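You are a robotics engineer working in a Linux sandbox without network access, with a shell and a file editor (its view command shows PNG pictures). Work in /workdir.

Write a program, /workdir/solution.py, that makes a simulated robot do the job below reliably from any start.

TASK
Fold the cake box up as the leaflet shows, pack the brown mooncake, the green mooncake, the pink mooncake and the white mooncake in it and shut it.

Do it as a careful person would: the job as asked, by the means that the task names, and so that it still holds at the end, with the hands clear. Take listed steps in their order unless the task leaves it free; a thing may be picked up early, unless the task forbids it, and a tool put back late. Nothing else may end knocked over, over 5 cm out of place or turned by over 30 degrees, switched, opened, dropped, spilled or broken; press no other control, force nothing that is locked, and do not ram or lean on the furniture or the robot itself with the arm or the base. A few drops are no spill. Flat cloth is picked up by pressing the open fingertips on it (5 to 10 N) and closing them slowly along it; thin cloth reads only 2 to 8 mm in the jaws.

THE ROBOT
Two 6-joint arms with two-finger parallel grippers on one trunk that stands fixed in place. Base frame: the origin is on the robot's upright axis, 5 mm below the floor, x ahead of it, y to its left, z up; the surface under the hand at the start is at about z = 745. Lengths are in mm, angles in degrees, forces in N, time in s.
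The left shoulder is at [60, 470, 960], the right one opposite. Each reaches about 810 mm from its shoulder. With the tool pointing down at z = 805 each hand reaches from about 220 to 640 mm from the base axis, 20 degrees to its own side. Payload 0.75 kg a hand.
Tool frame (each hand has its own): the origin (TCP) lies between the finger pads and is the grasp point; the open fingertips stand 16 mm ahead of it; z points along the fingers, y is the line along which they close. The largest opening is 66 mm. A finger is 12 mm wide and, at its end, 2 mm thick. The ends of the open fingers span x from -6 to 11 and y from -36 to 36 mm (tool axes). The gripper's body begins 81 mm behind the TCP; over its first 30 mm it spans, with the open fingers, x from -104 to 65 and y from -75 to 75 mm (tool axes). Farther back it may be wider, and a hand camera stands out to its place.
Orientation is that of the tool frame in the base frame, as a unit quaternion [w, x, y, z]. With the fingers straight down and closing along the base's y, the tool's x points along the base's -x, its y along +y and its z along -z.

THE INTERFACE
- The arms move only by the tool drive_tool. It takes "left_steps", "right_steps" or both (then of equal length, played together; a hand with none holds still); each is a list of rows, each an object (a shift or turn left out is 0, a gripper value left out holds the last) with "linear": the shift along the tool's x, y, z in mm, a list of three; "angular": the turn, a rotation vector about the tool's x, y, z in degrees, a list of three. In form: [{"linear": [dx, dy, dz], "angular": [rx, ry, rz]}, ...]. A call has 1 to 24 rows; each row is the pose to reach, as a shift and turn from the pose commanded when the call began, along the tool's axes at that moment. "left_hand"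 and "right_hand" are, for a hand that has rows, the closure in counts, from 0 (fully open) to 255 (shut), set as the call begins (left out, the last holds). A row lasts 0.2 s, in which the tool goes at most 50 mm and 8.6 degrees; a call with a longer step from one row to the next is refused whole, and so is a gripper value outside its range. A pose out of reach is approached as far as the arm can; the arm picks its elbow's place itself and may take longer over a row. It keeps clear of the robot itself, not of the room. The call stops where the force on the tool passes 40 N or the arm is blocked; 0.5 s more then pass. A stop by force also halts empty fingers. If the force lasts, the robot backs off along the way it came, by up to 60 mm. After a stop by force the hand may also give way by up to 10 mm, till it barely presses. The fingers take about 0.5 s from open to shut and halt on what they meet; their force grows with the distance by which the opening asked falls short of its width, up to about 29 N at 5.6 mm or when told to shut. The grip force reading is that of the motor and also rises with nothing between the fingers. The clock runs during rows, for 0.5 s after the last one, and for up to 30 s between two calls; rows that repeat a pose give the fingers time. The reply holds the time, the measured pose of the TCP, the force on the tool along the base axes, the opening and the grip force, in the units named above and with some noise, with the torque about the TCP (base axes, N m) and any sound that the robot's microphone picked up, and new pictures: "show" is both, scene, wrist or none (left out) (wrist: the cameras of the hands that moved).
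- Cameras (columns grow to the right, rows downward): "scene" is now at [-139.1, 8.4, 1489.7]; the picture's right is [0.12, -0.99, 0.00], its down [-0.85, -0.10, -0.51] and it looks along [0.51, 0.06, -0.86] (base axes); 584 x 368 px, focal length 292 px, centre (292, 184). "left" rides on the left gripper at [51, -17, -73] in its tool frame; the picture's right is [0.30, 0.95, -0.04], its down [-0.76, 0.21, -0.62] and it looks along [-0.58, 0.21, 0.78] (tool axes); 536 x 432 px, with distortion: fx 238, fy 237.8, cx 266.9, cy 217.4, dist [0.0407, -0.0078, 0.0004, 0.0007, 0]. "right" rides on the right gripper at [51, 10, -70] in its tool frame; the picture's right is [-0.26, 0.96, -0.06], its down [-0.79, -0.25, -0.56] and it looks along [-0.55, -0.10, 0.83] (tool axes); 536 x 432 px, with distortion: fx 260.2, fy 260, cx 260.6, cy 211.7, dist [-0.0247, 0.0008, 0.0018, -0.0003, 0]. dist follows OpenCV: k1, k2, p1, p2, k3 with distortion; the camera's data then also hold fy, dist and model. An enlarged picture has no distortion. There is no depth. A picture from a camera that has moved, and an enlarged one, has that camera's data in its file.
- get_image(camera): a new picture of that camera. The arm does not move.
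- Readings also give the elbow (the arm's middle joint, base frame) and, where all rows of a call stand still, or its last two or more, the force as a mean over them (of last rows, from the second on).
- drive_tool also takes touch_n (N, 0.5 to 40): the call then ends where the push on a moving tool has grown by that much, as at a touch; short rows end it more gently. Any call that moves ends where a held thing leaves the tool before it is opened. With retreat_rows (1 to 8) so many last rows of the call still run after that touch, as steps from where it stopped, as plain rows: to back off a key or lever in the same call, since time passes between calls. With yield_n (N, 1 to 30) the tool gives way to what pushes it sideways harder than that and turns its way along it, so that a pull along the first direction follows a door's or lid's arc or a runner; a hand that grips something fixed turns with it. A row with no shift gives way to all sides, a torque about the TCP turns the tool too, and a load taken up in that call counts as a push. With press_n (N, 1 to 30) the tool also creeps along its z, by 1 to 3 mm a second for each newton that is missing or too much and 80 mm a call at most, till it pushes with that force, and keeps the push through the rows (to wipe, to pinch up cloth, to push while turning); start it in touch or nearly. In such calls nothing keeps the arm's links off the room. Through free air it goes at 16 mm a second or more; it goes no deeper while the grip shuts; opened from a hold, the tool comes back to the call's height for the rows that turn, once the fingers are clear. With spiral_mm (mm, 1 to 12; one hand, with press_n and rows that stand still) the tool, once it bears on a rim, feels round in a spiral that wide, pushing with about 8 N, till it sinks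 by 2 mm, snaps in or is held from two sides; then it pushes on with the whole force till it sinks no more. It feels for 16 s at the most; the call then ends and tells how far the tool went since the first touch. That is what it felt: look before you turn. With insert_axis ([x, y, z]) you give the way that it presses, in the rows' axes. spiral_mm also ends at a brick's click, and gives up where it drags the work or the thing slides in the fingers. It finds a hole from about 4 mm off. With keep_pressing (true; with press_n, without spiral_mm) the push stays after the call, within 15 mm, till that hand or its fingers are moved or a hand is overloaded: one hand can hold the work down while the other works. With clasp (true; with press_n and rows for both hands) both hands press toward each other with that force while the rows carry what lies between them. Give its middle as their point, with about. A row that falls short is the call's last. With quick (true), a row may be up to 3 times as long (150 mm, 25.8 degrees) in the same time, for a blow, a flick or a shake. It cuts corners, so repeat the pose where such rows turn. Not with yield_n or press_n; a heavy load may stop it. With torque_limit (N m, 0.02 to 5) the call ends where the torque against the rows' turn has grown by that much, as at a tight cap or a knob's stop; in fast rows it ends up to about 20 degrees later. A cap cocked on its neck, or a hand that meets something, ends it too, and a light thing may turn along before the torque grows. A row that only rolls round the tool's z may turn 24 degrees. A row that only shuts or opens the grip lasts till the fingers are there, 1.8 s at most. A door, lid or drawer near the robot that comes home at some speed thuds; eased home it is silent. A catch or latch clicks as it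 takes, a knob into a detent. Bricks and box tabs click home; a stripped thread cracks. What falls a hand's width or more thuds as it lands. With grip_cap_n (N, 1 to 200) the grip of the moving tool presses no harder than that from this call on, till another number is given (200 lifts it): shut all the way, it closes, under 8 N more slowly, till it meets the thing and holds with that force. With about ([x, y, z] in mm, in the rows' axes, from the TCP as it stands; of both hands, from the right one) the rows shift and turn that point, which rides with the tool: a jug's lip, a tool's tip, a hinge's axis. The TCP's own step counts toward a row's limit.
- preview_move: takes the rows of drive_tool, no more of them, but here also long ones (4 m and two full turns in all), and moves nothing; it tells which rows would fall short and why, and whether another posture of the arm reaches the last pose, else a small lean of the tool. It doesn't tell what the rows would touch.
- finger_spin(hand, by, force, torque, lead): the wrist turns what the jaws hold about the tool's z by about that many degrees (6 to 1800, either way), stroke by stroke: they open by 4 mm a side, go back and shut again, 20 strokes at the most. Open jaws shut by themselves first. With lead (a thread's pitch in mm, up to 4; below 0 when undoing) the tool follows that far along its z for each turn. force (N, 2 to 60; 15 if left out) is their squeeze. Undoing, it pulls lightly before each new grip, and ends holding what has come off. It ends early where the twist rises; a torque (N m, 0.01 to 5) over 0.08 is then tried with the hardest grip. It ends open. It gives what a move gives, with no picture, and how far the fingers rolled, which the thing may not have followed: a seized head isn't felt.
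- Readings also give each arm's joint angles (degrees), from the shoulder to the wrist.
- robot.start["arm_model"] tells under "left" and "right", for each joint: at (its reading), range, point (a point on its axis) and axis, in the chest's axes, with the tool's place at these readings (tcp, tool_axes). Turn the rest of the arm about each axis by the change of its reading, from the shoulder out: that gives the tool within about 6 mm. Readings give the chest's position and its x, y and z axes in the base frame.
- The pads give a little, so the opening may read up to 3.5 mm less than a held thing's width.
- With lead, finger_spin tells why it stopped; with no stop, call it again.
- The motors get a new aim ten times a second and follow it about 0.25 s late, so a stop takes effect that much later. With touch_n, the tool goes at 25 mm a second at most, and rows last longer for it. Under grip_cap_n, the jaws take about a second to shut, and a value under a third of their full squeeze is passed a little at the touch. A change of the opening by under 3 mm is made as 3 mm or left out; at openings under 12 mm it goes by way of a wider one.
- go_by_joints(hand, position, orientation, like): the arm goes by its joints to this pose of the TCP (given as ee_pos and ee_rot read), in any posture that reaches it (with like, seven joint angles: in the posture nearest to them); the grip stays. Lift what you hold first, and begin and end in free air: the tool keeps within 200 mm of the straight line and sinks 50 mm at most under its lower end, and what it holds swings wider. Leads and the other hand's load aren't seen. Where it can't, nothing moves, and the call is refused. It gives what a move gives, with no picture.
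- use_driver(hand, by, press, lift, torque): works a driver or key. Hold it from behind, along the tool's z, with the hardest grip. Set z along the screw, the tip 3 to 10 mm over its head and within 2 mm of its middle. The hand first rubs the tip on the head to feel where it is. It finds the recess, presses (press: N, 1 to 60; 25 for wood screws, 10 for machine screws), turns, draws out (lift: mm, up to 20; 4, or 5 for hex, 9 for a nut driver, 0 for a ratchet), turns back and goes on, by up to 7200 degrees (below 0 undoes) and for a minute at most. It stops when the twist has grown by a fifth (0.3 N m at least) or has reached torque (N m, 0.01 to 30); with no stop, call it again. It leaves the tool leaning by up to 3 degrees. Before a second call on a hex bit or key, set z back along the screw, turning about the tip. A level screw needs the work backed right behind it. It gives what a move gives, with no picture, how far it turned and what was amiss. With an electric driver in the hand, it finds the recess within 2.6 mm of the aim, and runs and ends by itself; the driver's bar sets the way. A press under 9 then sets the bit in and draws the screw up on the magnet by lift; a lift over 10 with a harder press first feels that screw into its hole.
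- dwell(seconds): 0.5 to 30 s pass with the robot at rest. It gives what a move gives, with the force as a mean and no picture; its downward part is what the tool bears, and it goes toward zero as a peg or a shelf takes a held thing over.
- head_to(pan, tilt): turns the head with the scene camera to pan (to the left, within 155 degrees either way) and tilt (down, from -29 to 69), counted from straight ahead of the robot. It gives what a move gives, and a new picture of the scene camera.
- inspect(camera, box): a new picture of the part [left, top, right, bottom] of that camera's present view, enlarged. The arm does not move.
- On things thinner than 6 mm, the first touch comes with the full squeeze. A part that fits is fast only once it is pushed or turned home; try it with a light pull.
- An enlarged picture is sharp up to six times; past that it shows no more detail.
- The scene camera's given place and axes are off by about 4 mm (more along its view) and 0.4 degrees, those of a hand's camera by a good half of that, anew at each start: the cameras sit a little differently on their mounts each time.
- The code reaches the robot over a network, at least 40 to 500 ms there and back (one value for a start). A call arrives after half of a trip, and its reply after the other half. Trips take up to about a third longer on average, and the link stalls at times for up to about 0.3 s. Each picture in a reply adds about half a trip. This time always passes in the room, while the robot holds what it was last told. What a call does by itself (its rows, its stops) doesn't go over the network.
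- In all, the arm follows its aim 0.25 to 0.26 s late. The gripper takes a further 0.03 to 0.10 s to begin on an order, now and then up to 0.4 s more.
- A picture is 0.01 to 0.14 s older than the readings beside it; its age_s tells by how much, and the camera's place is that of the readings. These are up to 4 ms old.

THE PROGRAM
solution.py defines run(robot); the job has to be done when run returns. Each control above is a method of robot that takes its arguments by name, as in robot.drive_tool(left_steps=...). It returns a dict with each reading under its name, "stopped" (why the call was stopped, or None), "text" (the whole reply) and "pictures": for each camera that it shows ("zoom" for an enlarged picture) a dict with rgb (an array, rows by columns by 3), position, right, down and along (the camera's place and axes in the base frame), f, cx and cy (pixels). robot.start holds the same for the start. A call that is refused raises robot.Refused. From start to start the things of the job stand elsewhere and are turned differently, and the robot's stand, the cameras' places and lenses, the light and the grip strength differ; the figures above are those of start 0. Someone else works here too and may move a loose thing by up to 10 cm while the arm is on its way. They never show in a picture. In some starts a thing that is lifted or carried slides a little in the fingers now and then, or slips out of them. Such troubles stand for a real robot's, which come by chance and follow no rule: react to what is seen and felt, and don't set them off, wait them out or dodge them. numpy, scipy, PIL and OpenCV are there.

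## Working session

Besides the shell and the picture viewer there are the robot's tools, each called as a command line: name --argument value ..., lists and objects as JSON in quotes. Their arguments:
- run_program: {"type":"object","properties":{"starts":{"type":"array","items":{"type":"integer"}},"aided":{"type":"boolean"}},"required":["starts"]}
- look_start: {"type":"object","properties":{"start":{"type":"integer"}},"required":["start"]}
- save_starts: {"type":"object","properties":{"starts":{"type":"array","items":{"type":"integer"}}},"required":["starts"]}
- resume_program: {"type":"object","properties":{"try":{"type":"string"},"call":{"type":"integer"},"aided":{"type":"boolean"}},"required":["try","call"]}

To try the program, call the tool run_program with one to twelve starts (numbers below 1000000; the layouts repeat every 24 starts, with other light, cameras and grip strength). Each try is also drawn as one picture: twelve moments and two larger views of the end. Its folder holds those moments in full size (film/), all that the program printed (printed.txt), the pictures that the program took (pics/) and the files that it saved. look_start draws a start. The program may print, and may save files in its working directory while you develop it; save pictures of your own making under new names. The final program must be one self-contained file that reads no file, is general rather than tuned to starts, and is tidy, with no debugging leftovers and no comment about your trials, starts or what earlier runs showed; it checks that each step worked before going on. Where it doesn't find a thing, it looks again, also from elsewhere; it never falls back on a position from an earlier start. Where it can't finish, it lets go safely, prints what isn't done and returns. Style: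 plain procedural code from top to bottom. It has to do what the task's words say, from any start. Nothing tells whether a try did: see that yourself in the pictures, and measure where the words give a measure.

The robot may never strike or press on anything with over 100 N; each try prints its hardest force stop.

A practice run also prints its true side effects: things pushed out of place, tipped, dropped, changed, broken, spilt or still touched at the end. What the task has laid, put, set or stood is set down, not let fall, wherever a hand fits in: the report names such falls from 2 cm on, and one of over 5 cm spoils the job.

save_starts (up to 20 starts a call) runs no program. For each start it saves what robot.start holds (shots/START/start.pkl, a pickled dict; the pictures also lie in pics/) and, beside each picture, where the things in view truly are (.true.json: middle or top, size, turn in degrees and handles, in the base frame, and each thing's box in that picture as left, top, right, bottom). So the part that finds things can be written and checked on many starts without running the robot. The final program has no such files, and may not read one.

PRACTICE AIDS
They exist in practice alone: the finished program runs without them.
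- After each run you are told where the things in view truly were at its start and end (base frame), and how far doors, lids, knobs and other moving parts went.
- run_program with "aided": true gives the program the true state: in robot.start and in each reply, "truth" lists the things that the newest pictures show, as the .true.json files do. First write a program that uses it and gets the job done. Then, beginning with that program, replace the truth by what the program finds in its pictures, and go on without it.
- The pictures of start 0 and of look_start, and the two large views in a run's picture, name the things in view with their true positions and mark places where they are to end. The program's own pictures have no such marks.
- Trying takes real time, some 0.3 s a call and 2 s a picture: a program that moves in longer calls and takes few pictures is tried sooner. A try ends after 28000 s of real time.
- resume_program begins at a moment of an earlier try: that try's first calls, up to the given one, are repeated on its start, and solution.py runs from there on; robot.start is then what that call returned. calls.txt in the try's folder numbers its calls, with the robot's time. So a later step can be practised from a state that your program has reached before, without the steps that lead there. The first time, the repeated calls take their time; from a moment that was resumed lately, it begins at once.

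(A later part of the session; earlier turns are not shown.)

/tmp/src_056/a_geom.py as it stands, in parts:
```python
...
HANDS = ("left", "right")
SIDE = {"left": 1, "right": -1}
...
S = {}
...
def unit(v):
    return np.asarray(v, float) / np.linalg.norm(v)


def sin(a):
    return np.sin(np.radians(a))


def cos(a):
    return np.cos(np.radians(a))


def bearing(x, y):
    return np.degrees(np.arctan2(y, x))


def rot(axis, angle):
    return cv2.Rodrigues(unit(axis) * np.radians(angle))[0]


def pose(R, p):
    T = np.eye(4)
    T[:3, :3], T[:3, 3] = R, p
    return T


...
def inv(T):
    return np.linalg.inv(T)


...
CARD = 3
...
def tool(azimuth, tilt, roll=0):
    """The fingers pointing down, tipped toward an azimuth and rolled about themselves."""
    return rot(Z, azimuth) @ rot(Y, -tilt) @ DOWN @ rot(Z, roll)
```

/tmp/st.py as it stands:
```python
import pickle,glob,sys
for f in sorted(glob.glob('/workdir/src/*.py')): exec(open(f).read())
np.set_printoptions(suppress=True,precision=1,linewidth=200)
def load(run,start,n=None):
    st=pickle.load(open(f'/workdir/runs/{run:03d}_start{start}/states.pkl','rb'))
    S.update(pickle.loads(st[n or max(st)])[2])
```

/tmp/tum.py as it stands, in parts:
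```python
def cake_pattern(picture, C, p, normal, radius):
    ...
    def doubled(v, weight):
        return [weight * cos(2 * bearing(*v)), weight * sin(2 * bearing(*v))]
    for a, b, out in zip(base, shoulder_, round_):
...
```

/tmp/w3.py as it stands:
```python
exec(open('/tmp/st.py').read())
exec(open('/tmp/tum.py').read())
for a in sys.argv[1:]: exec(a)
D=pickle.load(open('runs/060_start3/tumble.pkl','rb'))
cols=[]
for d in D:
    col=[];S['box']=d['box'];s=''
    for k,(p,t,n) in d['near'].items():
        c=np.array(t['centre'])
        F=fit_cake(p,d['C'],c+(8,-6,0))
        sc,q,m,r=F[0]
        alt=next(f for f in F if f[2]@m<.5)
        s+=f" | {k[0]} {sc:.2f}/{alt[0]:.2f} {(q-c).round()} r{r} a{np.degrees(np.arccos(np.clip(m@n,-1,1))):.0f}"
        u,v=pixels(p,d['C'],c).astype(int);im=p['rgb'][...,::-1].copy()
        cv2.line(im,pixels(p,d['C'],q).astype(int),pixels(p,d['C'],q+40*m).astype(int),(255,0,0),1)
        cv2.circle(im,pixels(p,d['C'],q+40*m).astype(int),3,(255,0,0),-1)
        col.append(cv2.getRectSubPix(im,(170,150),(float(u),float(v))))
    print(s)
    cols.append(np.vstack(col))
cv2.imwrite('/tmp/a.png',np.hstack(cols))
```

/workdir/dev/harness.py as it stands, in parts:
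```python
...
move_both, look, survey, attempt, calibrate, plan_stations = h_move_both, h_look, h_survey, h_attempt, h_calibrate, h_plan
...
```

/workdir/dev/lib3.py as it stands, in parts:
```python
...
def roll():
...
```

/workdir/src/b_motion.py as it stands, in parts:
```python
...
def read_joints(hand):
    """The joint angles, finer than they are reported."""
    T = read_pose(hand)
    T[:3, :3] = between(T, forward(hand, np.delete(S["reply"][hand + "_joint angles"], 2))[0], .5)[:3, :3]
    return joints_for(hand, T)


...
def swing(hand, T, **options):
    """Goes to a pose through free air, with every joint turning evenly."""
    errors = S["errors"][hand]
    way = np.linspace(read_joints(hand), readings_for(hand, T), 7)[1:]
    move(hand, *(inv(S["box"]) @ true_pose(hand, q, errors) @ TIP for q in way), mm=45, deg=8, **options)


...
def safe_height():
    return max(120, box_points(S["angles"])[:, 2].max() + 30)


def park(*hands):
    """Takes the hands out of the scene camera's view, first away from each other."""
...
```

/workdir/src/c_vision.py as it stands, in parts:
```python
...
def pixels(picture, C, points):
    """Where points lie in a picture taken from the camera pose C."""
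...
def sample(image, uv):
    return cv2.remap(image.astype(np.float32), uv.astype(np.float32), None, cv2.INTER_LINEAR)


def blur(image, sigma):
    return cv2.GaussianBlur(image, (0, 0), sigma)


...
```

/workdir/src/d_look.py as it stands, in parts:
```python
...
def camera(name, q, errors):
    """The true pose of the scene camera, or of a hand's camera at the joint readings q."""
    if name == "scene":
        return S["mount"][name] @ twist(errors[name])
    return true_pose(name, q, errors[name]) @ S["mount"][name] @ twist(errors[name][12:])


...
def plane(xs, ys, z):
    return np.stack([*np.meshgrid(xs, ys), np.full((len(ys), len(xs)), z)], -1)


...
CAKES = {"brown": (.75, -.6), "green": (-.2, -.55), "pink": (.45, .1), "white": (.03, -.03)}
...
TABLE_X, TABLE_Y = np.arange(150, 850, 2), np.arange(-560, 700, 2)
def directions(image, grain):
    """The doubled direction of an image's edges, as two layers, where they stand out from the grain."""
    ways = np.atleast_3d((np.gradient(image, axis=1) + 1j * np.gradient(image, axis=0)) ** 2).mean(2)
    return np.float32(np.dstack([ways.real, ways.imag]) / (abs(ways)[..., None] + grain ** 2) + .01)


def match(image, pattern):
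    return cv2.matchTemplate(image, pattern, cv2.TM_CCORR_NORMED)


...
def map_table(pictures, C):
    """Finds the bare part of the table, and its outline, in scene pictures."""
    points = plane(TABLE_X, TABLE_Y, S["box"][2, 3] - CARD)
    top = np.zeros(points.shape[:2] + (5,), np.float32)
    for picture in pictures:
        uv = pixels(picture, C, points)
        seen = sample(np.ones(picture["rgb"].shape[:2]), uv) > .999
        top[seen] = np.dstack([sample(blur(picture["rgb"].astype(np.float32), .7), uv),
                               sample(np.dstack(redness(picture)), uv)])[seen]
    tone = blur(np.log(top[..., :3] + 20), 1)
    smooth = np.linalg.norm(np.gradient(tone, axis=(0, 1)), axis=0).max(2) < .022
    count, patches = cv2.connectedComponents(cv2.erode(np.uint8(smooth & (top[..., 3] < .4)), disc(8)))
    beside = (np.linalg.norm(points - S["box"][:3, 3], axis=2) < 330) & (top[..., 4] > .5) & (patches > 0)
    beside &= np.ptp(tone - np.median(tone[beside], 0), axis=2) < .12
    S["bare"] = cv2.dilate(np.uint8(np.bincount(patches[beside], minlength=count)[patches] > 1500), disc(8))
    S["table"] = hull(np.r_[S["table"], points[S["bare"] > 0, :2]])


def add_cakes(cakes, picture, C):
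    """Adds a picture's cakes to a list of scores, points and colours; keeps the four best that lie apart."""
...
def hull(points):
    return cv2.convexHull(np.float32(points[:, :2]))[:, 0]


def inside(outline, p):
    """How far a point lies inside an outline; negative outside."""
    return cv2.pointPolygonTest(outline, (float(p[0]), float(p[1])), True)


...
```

View /tmp/a.png

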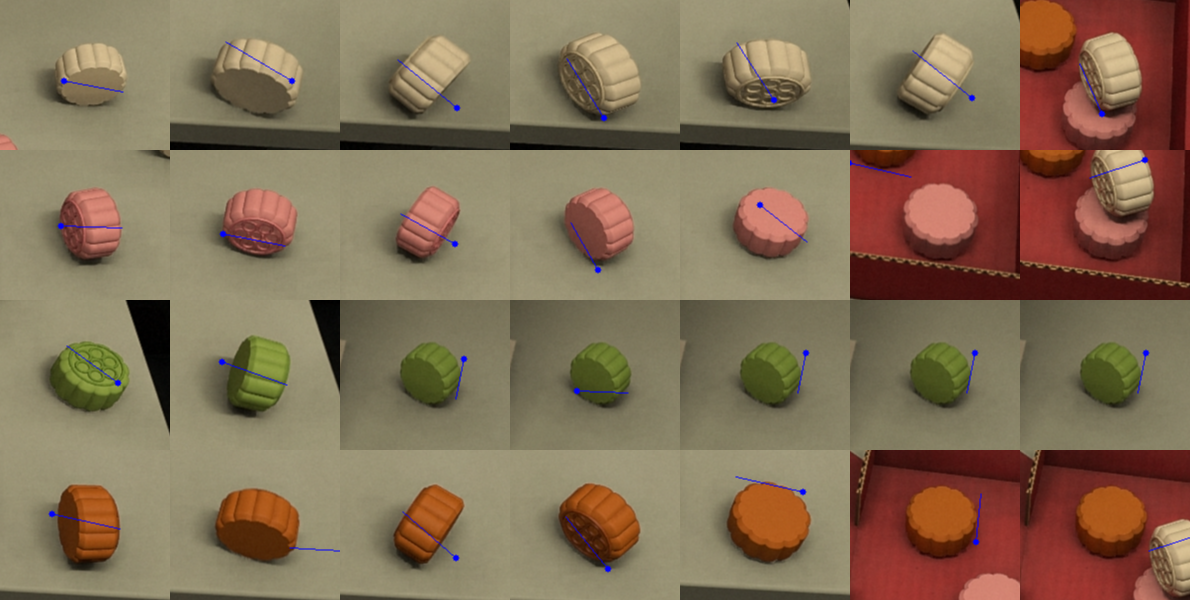

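```bash
cd /workdir && sed -i 's/return \[weight \* cos(2 \* bearing(\*v)), weight \* sin(2 \* bearing(\*v))\]/return [-weight * cos(2 * bearing(*v)), -weight * sin(2 * bearing(*v))]/' /tmp/tum.py && python3 /tmp/w3.py
```

```text
 | w 0.43/0.42 [ 1. -2.  1.] r23 a90 | p 0.54/0.50 [ 2. -2.  0.] r23 a2 | g 0.47/0.46 [-4. -0.  0.] r23 a180 | b 0.59/0.54 [ 3. -2.  0.] r23 a4
 | w 0.42/0.38 [-3.  2.  3.] r25 a94 | p 0.55/0.48 [ 0. -2.  1.] r23 a2 | g 0.52/0.50 [-6.  8.  4.] r27 a176 | b 0.56/0.54 [ 1. -1.  1.] r23 a2
 | w 0.48/0.42 [ 2. -1.  1.] r23 a92 | p 0.54/0.54 [ 2. -3.  1.] r23 a0 | g 0.49/0.48 [ 3. -5.  0.] r23 a64 | b 0.62/0.56 [ 3. -2.  0.] r23 a0
 | w 0.45/0.43 [0. 1. 1.] r23 a90 | p 0.52/0.49 [ 2. -4.  1.] r23 a10 | g 0.50/0.49 [ 3. -5.  0.] r23 a64 | b 0.59/0.56 [-0.  0.  1.] r23 a4
 | w 0.48/0.40 [ 0. -2.  0.] r23 a90 | p 0.50/0.46 [-0. -2.  0.] r23 a0 | g 0.50/0.49 [ 3. -5.  0.] r23 a64 | b 0.50/0.45 [-1. -0.  0.] r23 a0
 | w 0.51/0.48 [ 1. -2.  0.] r23 a90 | p 0.42/0.38 [ 2. -2. -3.] r23 a0 | g 0.50/0.48 [ 3. -5.  0.] r23 a64 | b 0.46/0.41 [ 1. -3. -1.] r25 a0
 | w 0.42/0.40 [ 22.  -4. -27.] r23 a100 | p 0.43/0.38 [33. -5.  8.] r23 a90 | g 0.50/0.48 [ 3. -5.  0.] r23 a64 | b 0.42/0.38 [ 1. -3. -1.] r25 a0
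```

View /tmp/a.png

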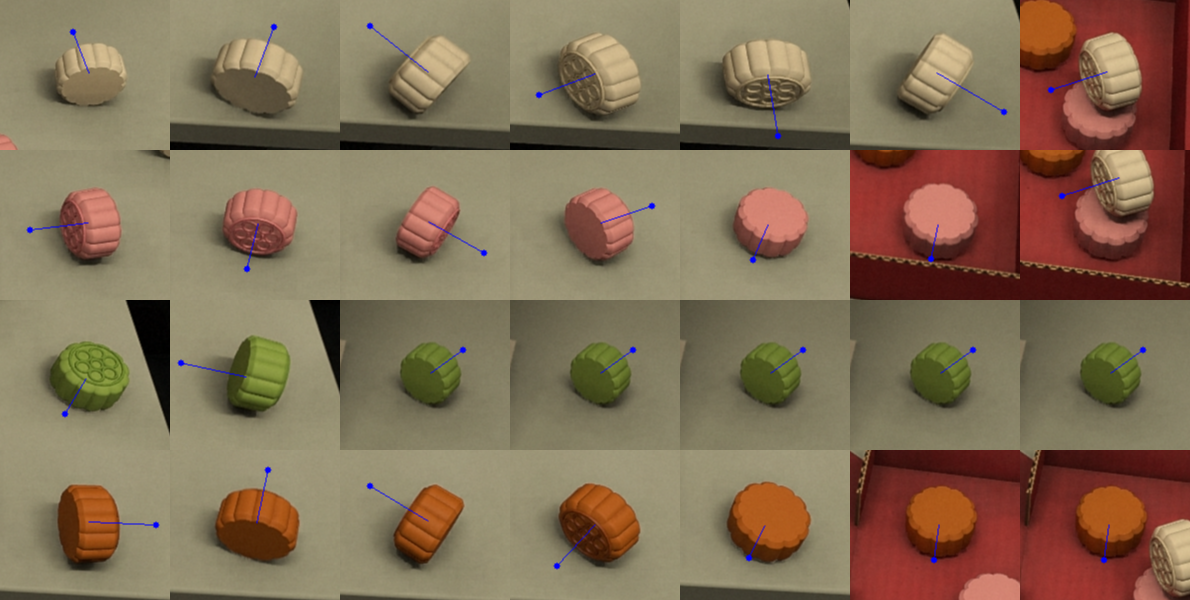

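```bash
cd /workdir && cat > /tmp/tum.py <<'EOF'
def cake_pattern(picture, C, p, normal, radius):
    """The directions and the density of the edges around p in a picture, if a cake's top faces along normal there."""
    spokes = np.array([rot(normal, a) @ unit(np.cross(normal, [.1, .2, 1])) for a in range(0, 360, 10)])
    base, neck, top = (pixels(picture, C, p + radius * (size * spokes + height * normal)) - pixels(picture, C, p) + 45.5
                       for size, height in ((.94, -.52), (.94, .3), (.76, .53)))
    sight = unit(C[:3, 3] - p)
    face = top if normal @ sight > 0 else base
    lines = [(a, b, GW, 2) for a, b, out in zip(base, neck, spokes) if out @ sight > .1]
    lines += [(a, b, 1, 1) for curve in (hull(np.r_[base, neck, top]), face) for a, b in zip(curve, np.roll(curve, 1, 0))]
    pattern = np.zeros((91, 91, 3), np.float32)
    cv2.fillPoly(pattern, [np.int32(face)], (0, 0, TW if face is top else -TW))
    for a, b, weight, width in lines:
        turn = 2 * bearing(*np.float64(b - a))
        cv2.line(pattern, np.int32(a), np.int32(b), (-weight * cos(turn), -weight * sin(turn), 0), width)
    return blur(pattern, 1.2)
GW=.15;TW=.12
def fit_cake(picture, C, p):
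    scale = np.linalg.norm(p - C[:3, 3]) / picture["f"]
    small = {key: picture[key] * scale for key in ("f", "cx", "cy")}
    ways = directions(blur(np.log(np.float32(picture["rgb"]) + 20), 1), GR)
    ways = np.dstack([ways, np.linalg.norm(ways, axis=2) - .5])
    uv = pixels(small, C, p)
    ways = sample(blur(ways, .9 / scale), (uv + plane(np.arange(-70, 71), np.arange(-70, 71), 0)[..., :2] + .5) / scale - .5)
    fits = []
    for normal, radius in product([Z, -Z] + [rot(Z, a) @ X for a in range(0, 360, 12)], (22.5, 24, 25.5, 27)):
        _, score, _, where = cv2.minMaxLoc(match(ways, cake_pattern(small, C, p, normal, radius)))
        ray = C[:3, :3] @ np.r_[(uv + where - 24.5 - (small["cx"], small["cy"])) / small["f"], 1]
        z = S["box"][2, 3] - 2 + radius * (.97 - .44 * abs(normal[2]))
        fits.append((score, C[:3, 3] + ray * (z - C[2, 3]) / ray[2], normal, radius))
    return sorted(fits, key=lambda fit: -fit[0])
GR=.008
EOF
python3 /tmp/w3.py; python3 /tmp/w3.py GR=.015 TW=.2
```

```text
 | w 0.33/0.30 [-6. -3.  3.] r25.5 a90 | p 0.47/0.34 [ 2. -2.  0.] r24 a2 | g 0.45/0.40 [-0. -2.  1.] r24 a0 | b 0.47/0.42 [ 3. -1. -1.] r22.5 a176
 | w 0.30/0.29 [-6.  3.  3.] r25.5 a86 | p 0.50/0.34 [ 0. -2.  1.] r24 a2 | g 0.45/0.39 [ 5. -3. -1.] r22.5 a176 | b 0.45/0.37 [-2. -1.  1.] r24 a178
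 | w 0.40/0.37 [ 2. -3. -0.] r22.5 a92 | p 0.46/0.40 [ 1. -3.  1.] r24 a0 | g 0.40/0.35 [-5. -2.  2.] r25.5 a104 | b 0.50/0.48 [ 4. -2. -1.] r22.5 a0
 | w 0.44/0.30 [0. 1. 1.] r24 a90 | p 0.39/0.35 [-4.  3.  3.] r25.5 a178 | g 0.42/0.36 [-5. -2.  2.] r25.5 a104 | b 0.52/0.38 [-0.  0.  1.] r24 a4
 | w 0.46/0.32 [-1. -1.  0.] r24 a90 | p 0.40/0.39 [-1. -2.  1.] r24 a0 | g 0.41/0.36 [-5. -2.  2.] r25.5 a104 | b 0.38/0.35 [-9.  3. 13.] r25.5 a90
 | w 0.42/0.42 [ 1. -1.  0.] r24 a90 | p 0.37/0.33 [ 2. -2. -2.] r24 a0 | g 0.41/0.36 [-5. -2.  2.] r25.5 a104 | b 0.39/0.33 [-7. -4. 10.] r25.5 a90
 | w 0.40/0.28 [ 22.  -4. -27.] r24 a100 | p 0.41/0.28 [32. -5.  8.] r24 a90 | g 0.40/0.36 [-5. -2.  2.] r25.5 a104 | b 0.35/0.31 [-8. -3. 10.] r25.5 a90
 | w 0.34/0.31 [ 50. -25.  -8.] r27 a180 | p 0.43/0.32 [ 2. -2.  0.] r24 a2 | g 0.44/0.36 [-0. -2.  1.] r24 a0 | b 0.42/0.39 [ 3. -1. -1.] r22.5 a176
 | w 0.39/0.31 [ 36. -34.  -8.] r27 a90 | p 0.46/0.32 [ 0. -2.  1.] r24 a2 | g 0.40/0.37 [ 5. -3. -1.] r22.5 a176 | b 0.35/0.34 [-2. -1.  1.] r24 a178
 | w 0.38/0.37 [ 43. -32.  -8.] r27 a90 | p 0.43/0.35 [ 0. -3.  1.] r24 a0 | g 0.33/0.31 [ 6. -5. -1.] r22.5 a64 | b 0.49/0.47 [ 4. -2. -1.] r22.5 a0
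 | w 0.40/0.36 [0. 1. 1.] r24 a90 | p 0.34/0.31 [ 0. -4.  1.] r24 a10 | g 0.33/0.31 [ 6. -5. -1.] r22.5 a64 | b 0.48/0.34 [-0.  0.  1.] r24 a4
 | w 0.44/0.36 [-1. -0.  0.] r24 a90 | p 0.41/0.33 [-1. -2.  1.] r24 a0 | g 0.32/0.31 [ 6. -5. -1.] r22.5 a64 | b 0.38/0.32 [-1.  0.  1.] r24 a0
 | w 0.40/0.39 [ 4. -2. -1.] r22.5 a90 | p 0.40/0.30 [ 2. -2. -2.] r24 a0 | g 0.32/0.31 [ 6. -5. -1.] r22.5 a64 | b 0.38/0.36 [ 2. -3. -2.] r24 a0
 | w 0.41/0.26 [ 24.  -4. -28.] r22.5 a100 | p 0.42/0.26 [32. -5.  8.] r24 a90 | g 0.33/0.31 [ 6. -5. -1.] r22.5 a64 | b 0.36/0.34 [ 2. -3. -2.] r24 a0
```

```bash
cd /workdir && python3 - <<'EOF'
s=open('/tmp/tum.py').read()
s=s.replace("ways = directions(blur(np.log(np.float32(picture[\"rgb\"]) + 20), 1), GR)","ways = directions(blur(IM(np.float32(picture[\"rgb\"])), 1), GR)")
s=s.replace("np.linalg.norm(ways, axis=2) - .5]","EW*(np.linalg.norm(ways, axis=2) - E0)]")
s+="\nEW=1;E0=.35\nIM=lambda a:np.log(a+60)\n"
open('/tmp/tum.py','w').write(s)
s=open('/tmp/w3.py').read()
s=s.replace("s+=f\" | {k[0]} {sc:.2f}/{alt[0]:.2f} {(q-c).round()} r{r} a{np.degrees(np.arccos(np.clip(m@n,-1,1))):.0f}\"","s+=f\" | {k[0]} {sc:.2f}/{alt[0]:.2f} {np.linalg.norm(q-c):.0f} a{np.degrees(np.arccos(np.clip(m@n,-1,1))):.0f}\"")
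open('/tmp/w3.py','w').write(s)
EOF
python3 /tmp/w3.py GR=.008 TW=.15; echo; python3 /tmp/w3.py GR=.008 TW=0 EW=0
```

```text
 | w 0.34/0.32 8 a90 | p 0.49/0.39 3 a2 | g 0.49/0.42 2 a0 | b 0.46/0.41 4 a176
 | w 0.30/0.28 11 a86 | p 0.54/0.38 2 a2 | g 0.45/0.39 6 a176 | b 0.42/0.40 3 a178
 | w 0.39/0.37 4 a92 | p 0.47/0.39 3 a0 | g 0.41/0.38 7 a92 | b 0.50/0.49 5 a0
 | w 0.45/0.32 1 a90 | p 0.41/0.37 6 a178 | g 0.42/0.39 6 a104 | b 0.54/0.42 1 a4
 | w 0.47/0.33 2 a90 | p 0.44/0.36 21 a90 | g 0.42/0.39 6 a104 | b 0.40/0.33 16 a90
 | w 0.42/0.42 4 a90 | p 0.36/0.31 14 a90 | g 0.41/0.38 6 a104 | b 0.41/0.33 13 a90
 | w 0.40/0.29 35 a100 | p 0.41/0.30 34 a90 | g 0.41/0.38 6 a104 | b 0.36/0.29 13 a90

 | w 0.45/0.44 3 a90 | p 0.55/0.51 3 a2 | g 0.49/0.48 4 a180 | b 0.60/0.58 3 a4
 | w 0.43/0.39 4 a94 | p 0.57/0.50 2 a2 | g 0.55/0.53 6 a176 | b 0.58/0.55 2 a2
 | w 0.49/0.45 4 a92 | p 0.57/0.55 3 a0 | g 0.52/0.51 6 a64 | b 0.64/0.61 5 a0
 | w 0.46/0.43 1 a90 | p 0.54/0.51 3 a2 | g 0.53/0.52 6 a64 | b 0.60/0.57 1 a4
 | w 0.49/0.42 2 a90 | p 0.54/0.49 3 a0 | g 0.53/0.52 6 a64 | b 0.53/0.47 1 a0
 | w 0.53/0.51 2 a90 | p 0.47/0.41 3 a0 | g 0.53/0.52 6 a64 | b 0.50/0.43 3 a0
 | w 0.44/0.41 37 a100 | p 0.45/0.41 34 a90 | g 0.53/0.51 6 a64 | b 0.46/0.40 4 a0
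```

```bash
cd /workdir && cat > /tmp/p2.py <<'EOF'
import sys;sys.path.insert(0,'tools');from ed import *
sub('''    """Finds the bare part of the table, and its outline, in scene pictures."""''',
    '''    """Finds the bare part of the table, and its outline, in scene pictures; returns the tones against the table's."""''')
sub('''points[S["bare"] > 0, :2]])
''','''points[S["bare"] > 0, :2]])
    return tone - np.median(tone[S["bare"] > 0], 0)
''')
fn('survey','''
def cake_pattern(picture, C, p, normal, radius):
    """The doubled directions of the edges around p in a picture, if a cake's top faces along normal there."""
    spokes = np.array([rot(normal, a) @ unit(np.cross(normal, [.1, .2, 1])) for a in range(0, 360, 10)])
    rings = [p + radius * (size * spokes + height * normal) for size, height in ((.94, -.52), (.94, .3), (.76, .53))]
    base, neck, top = pixels(picture, C, rings) - pixels(picture, C, p) + 45.5
    sight = unit(C[:3, 3] - p)
    lines = [(a, b, .15, 2) for a, b, out in zip(base, neck, spokes) if out @ sight > .1]
    for curve in (hull(np.r_[base, neck, top]), top if normal @ sight > 0 else base):
        lines += [(a, b, 1, 1) for a, b in zip(curve, np.roll(curve, 1, 0))]
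    pattern = np.zeros((91, 91, 2), np.float32)
    for a, b, weight, width in lines:
        turn = 2 * bearing(*np.float64(b - a))
        cv2.line(pattern, np.int32(a), np.int32(b), (-weight * cos(turn), -weight * sin(turn)), width)
    return blur(pattern, 1.2)


def fit_cake(picture, C, p):
    """Fits a cake that lies on either face or on its rim near p; returns a score, its middle and its top's normal."""
    scale = np.linalg.norm(p - C[:3, 3]) / picture["f"]
    small = {key: picture[key] * scale for key in ("f", "cx", "cy")}
    ways = blur(directions(blur(np.log(np.float32(picture["rgb"]) + 60), 1), .008), .9 / scale)
    uv = pixels(small, C, p) + .5
    ways = sample(ways, (uv + plane(np.arange(-70, 71), np.arange(-70, 71), 0)[..., :2]) / scale - .5)
    fits = []
    for normal, radius in product([Z, -Z] + [rot(Z, a) @ X for a in range(0, 360, 12)], (22.5, 24, 25.5, 27)):
        _, score, _, where = cv2.minMaxLoc(match(ways, cake_pattern(small, C, p, normal, radius)))
        ray = C[:3, :3] @ np.r_[(uv + where - 25 - (small["cx"], small["cy"])) / small["f"], 1]
        z = S["box"][2, 3] - 2 + radius * (.97 - .44 * abs(normal[2]))
        fits.append((score, C[:3, 3] + ray * (z - C[2, 3]) / ray[2], normal))
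    return max(fits, key=lambda fit: fit[0])


def seek_tumbled(name, tone, C):
    """Seeks a cake that shows no flower by a close look at each patch of its colour."""
    unlike = np.linalg.norm(tone[..., ::2] - tone[..., 1:2] - CAKES[name], axis=2)
    like = np.exp(-(unlike / .22) ** 2) * (tone[..., 0] > -.7) * (1 - S["bare"])
    like = blur(like, 5) - .7 * blur(like, 16)
    points = plane(TABLE_X, TABLE_Y, S["box"][2, 3] - CARD)
    fits = []
    while like.max() > .12 and len(fits) < 8:
        _, _, _, (i, j) = cv2.minMaxLoc(like)
        cv2.circle(like, (i, j), 20, 0, -1)
        if inside(S["table"], points[j, i]) > 5:
            fits.append(fit_cake(zoom([points[j, i]]), C, points[j, i]))
    fits = [fit for fit in fits if all(np.hypot(*(fit[1] - other)[:2]) > 25 for other in S["cakes"].values())]
    score, p, normal = max(fits, key=lambda fit: fit[0], default=(0, Z, Z))
    if score > .36:
        S["cakes"][name] = p
        if normal[2] < 1:
            S["tipped"][name] = normal


def name_cakes(cakes):
    unlike = [[np.linalg.norm(cake[2] - colour) for colour in CAKES.values()] for cake in cakes]
    return {list(CAKES)[j]: cakes[i][1] for i, j in zip(*linear_sum_assignment(np.reshape(unlike, (-1, 4))))}


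def survey():
    """With the arms aside, finds the box, the table and the cakes; the hands' cameras seek those that are missing."""
    park(*HANDS)
    look()
    C, z = camera("scene", None, S["errors"]), S["box"][2, 3]
    pictures = [zoom([(x, y, z) for x in (230, 780) for y in ys]) for ys in ((130, 650), (-440, 200))]
    tone = map_table(pictures, C)
    cakes = []
    for picture in pictures:
        cakes = add_cakes(cakes, picture, C)
    S["cakes"], S["tipped"] = name_cakes(cakes), {}
    for name in CAKES:
        if name not in S["cakes"]:
            seek_tumbled(name, tone, C)
    for hand in reversed(HANDS):
        for x, y in ((500, 380), (500, 100), (330, 60), (330, 340)):
            if len(S["cakes"]) < len(CAKES):
                T = pose(tool(0, -10), [x, y * SIDE[hand], z + safe_height() + 20])
                swing(hand, inv(S["box"]) @ T, gap=66, rest=1, show="wrist")
                cakes = add_cakes(cakes, S["reply"]["pictures"][hand], camera(hand, read_joints(hand), S["errors"]))
                S["cakes"] = name_cakes(cakes) | S["cakes"]
        park(hand)
''')
EOF
python3 /tmp/p2.py; cat > /tmp/w4.py <<'EOF'
exec(open('/tmp/st.py').read())
D=pickle.load(open('runs/060_start3/tumble.pkl','rb'))
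load(58,3,660)
ims=[]
for d in D[::2]:
    S['box']=d['box'];C=d['C']
    tone=map_table(d['wide'],C)
    im=np.uint8(np.clip(np.exp(tone)*150,0,255))[...,::-1].copy()
    for k,(p,t,n) in d['near'].items():
        log=[]
        def zoom(ps):
            q=ps[0]
            for pic in [p]+d['wide']:
                uv=pixels(pic,C,q)
                if np.all(uv>(60 if pic is p else 0)) and np.all(uv<np.array(pic['rgb'].shape[1::-1])-(60 if pic is p else 0)): return pic
            return p
        f0=fit_cake
        def fit_cake(pic,C,q):
            r=f0(pic,C,q);log.append(f"{r[0]:.2f}{'*' if np.linalg.norm(r[1]-t['centre'])<10 else ''}")
            cv2.circle(im,(int((q[0]-150)/2),int((q[1]+560)/2)),4,(255,0,0),-1)
            return r
        S['cakes']={kk:np.array(v[1]['centre']) for kk,v in d['near'].items() if kk!=k};S['tipped']={}
        seek_tumbled(k,tone,C)
        fit_cake=f0
        print(k,log, k in S['cakes'] and (S['cakes'][k]-t['centre']).round())
    ims.append(im)
cv2.imwrite('/tmp/a.png',np.hstack(ims))
EOF
python3 /tmp/w4.py
```

```text
white ['0.29', '0.44*', '0.44*', '0.18', '0.30', '0.18', '0.20', '0.21'] [ 1. -2.  1.]
pink ['0.56*', '0.26', '0.28', '0.25', '0.22', '0.25', '0.23', '0.26'] [ 2. -2.  0.]
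green ['0.49*'] [-4. -0.  1.]
brown ['0.61*'] [ 3. -2.  0.]
white ['0.30', '0.29', '0.17', '0.49*', '0.30', '0.17', '0.20', '0.20'] [ 1. -1.  1.]
pink ['0.59*', '0.27', '0.27', '0.27', '0.22', '0.25', '0.23', '0.25'] [ 0. -2.  1.]
green ['0.52*', '0.53*'] [ 4. -5.  0.]
brown ['0.65*'] [ 2. -2.  0.]
white ['0.30', '0.30', '0.22', '0.28', '0.42*', '0.19', '0.20', '0.18'] [0. 2. 2.]
pink ['0.55*', '0.25', '0.27', '0.27', '0.24', '0.25', '0.26', '0.24'] [-2. -2.  2.]
green ['0.53*', '0.54*'] [ 4. -5.  0.]
brown ['0.53*'] [-1. -0.  2.]
white ['0.30', '0.46', '0.18', '0.25', '0.29', '0.16', '0.21', '0.20'] [ 24.  -3. -27.]
pink ['0.25', '0.27', '0.23', '0.27', '0.23', '0.24', '0.20', '0.23'] False
green ['0.53*', '0.54*'] [ 4. -5.  0.]
brown ['0.47*'] [ 2. -3. -1.]
```

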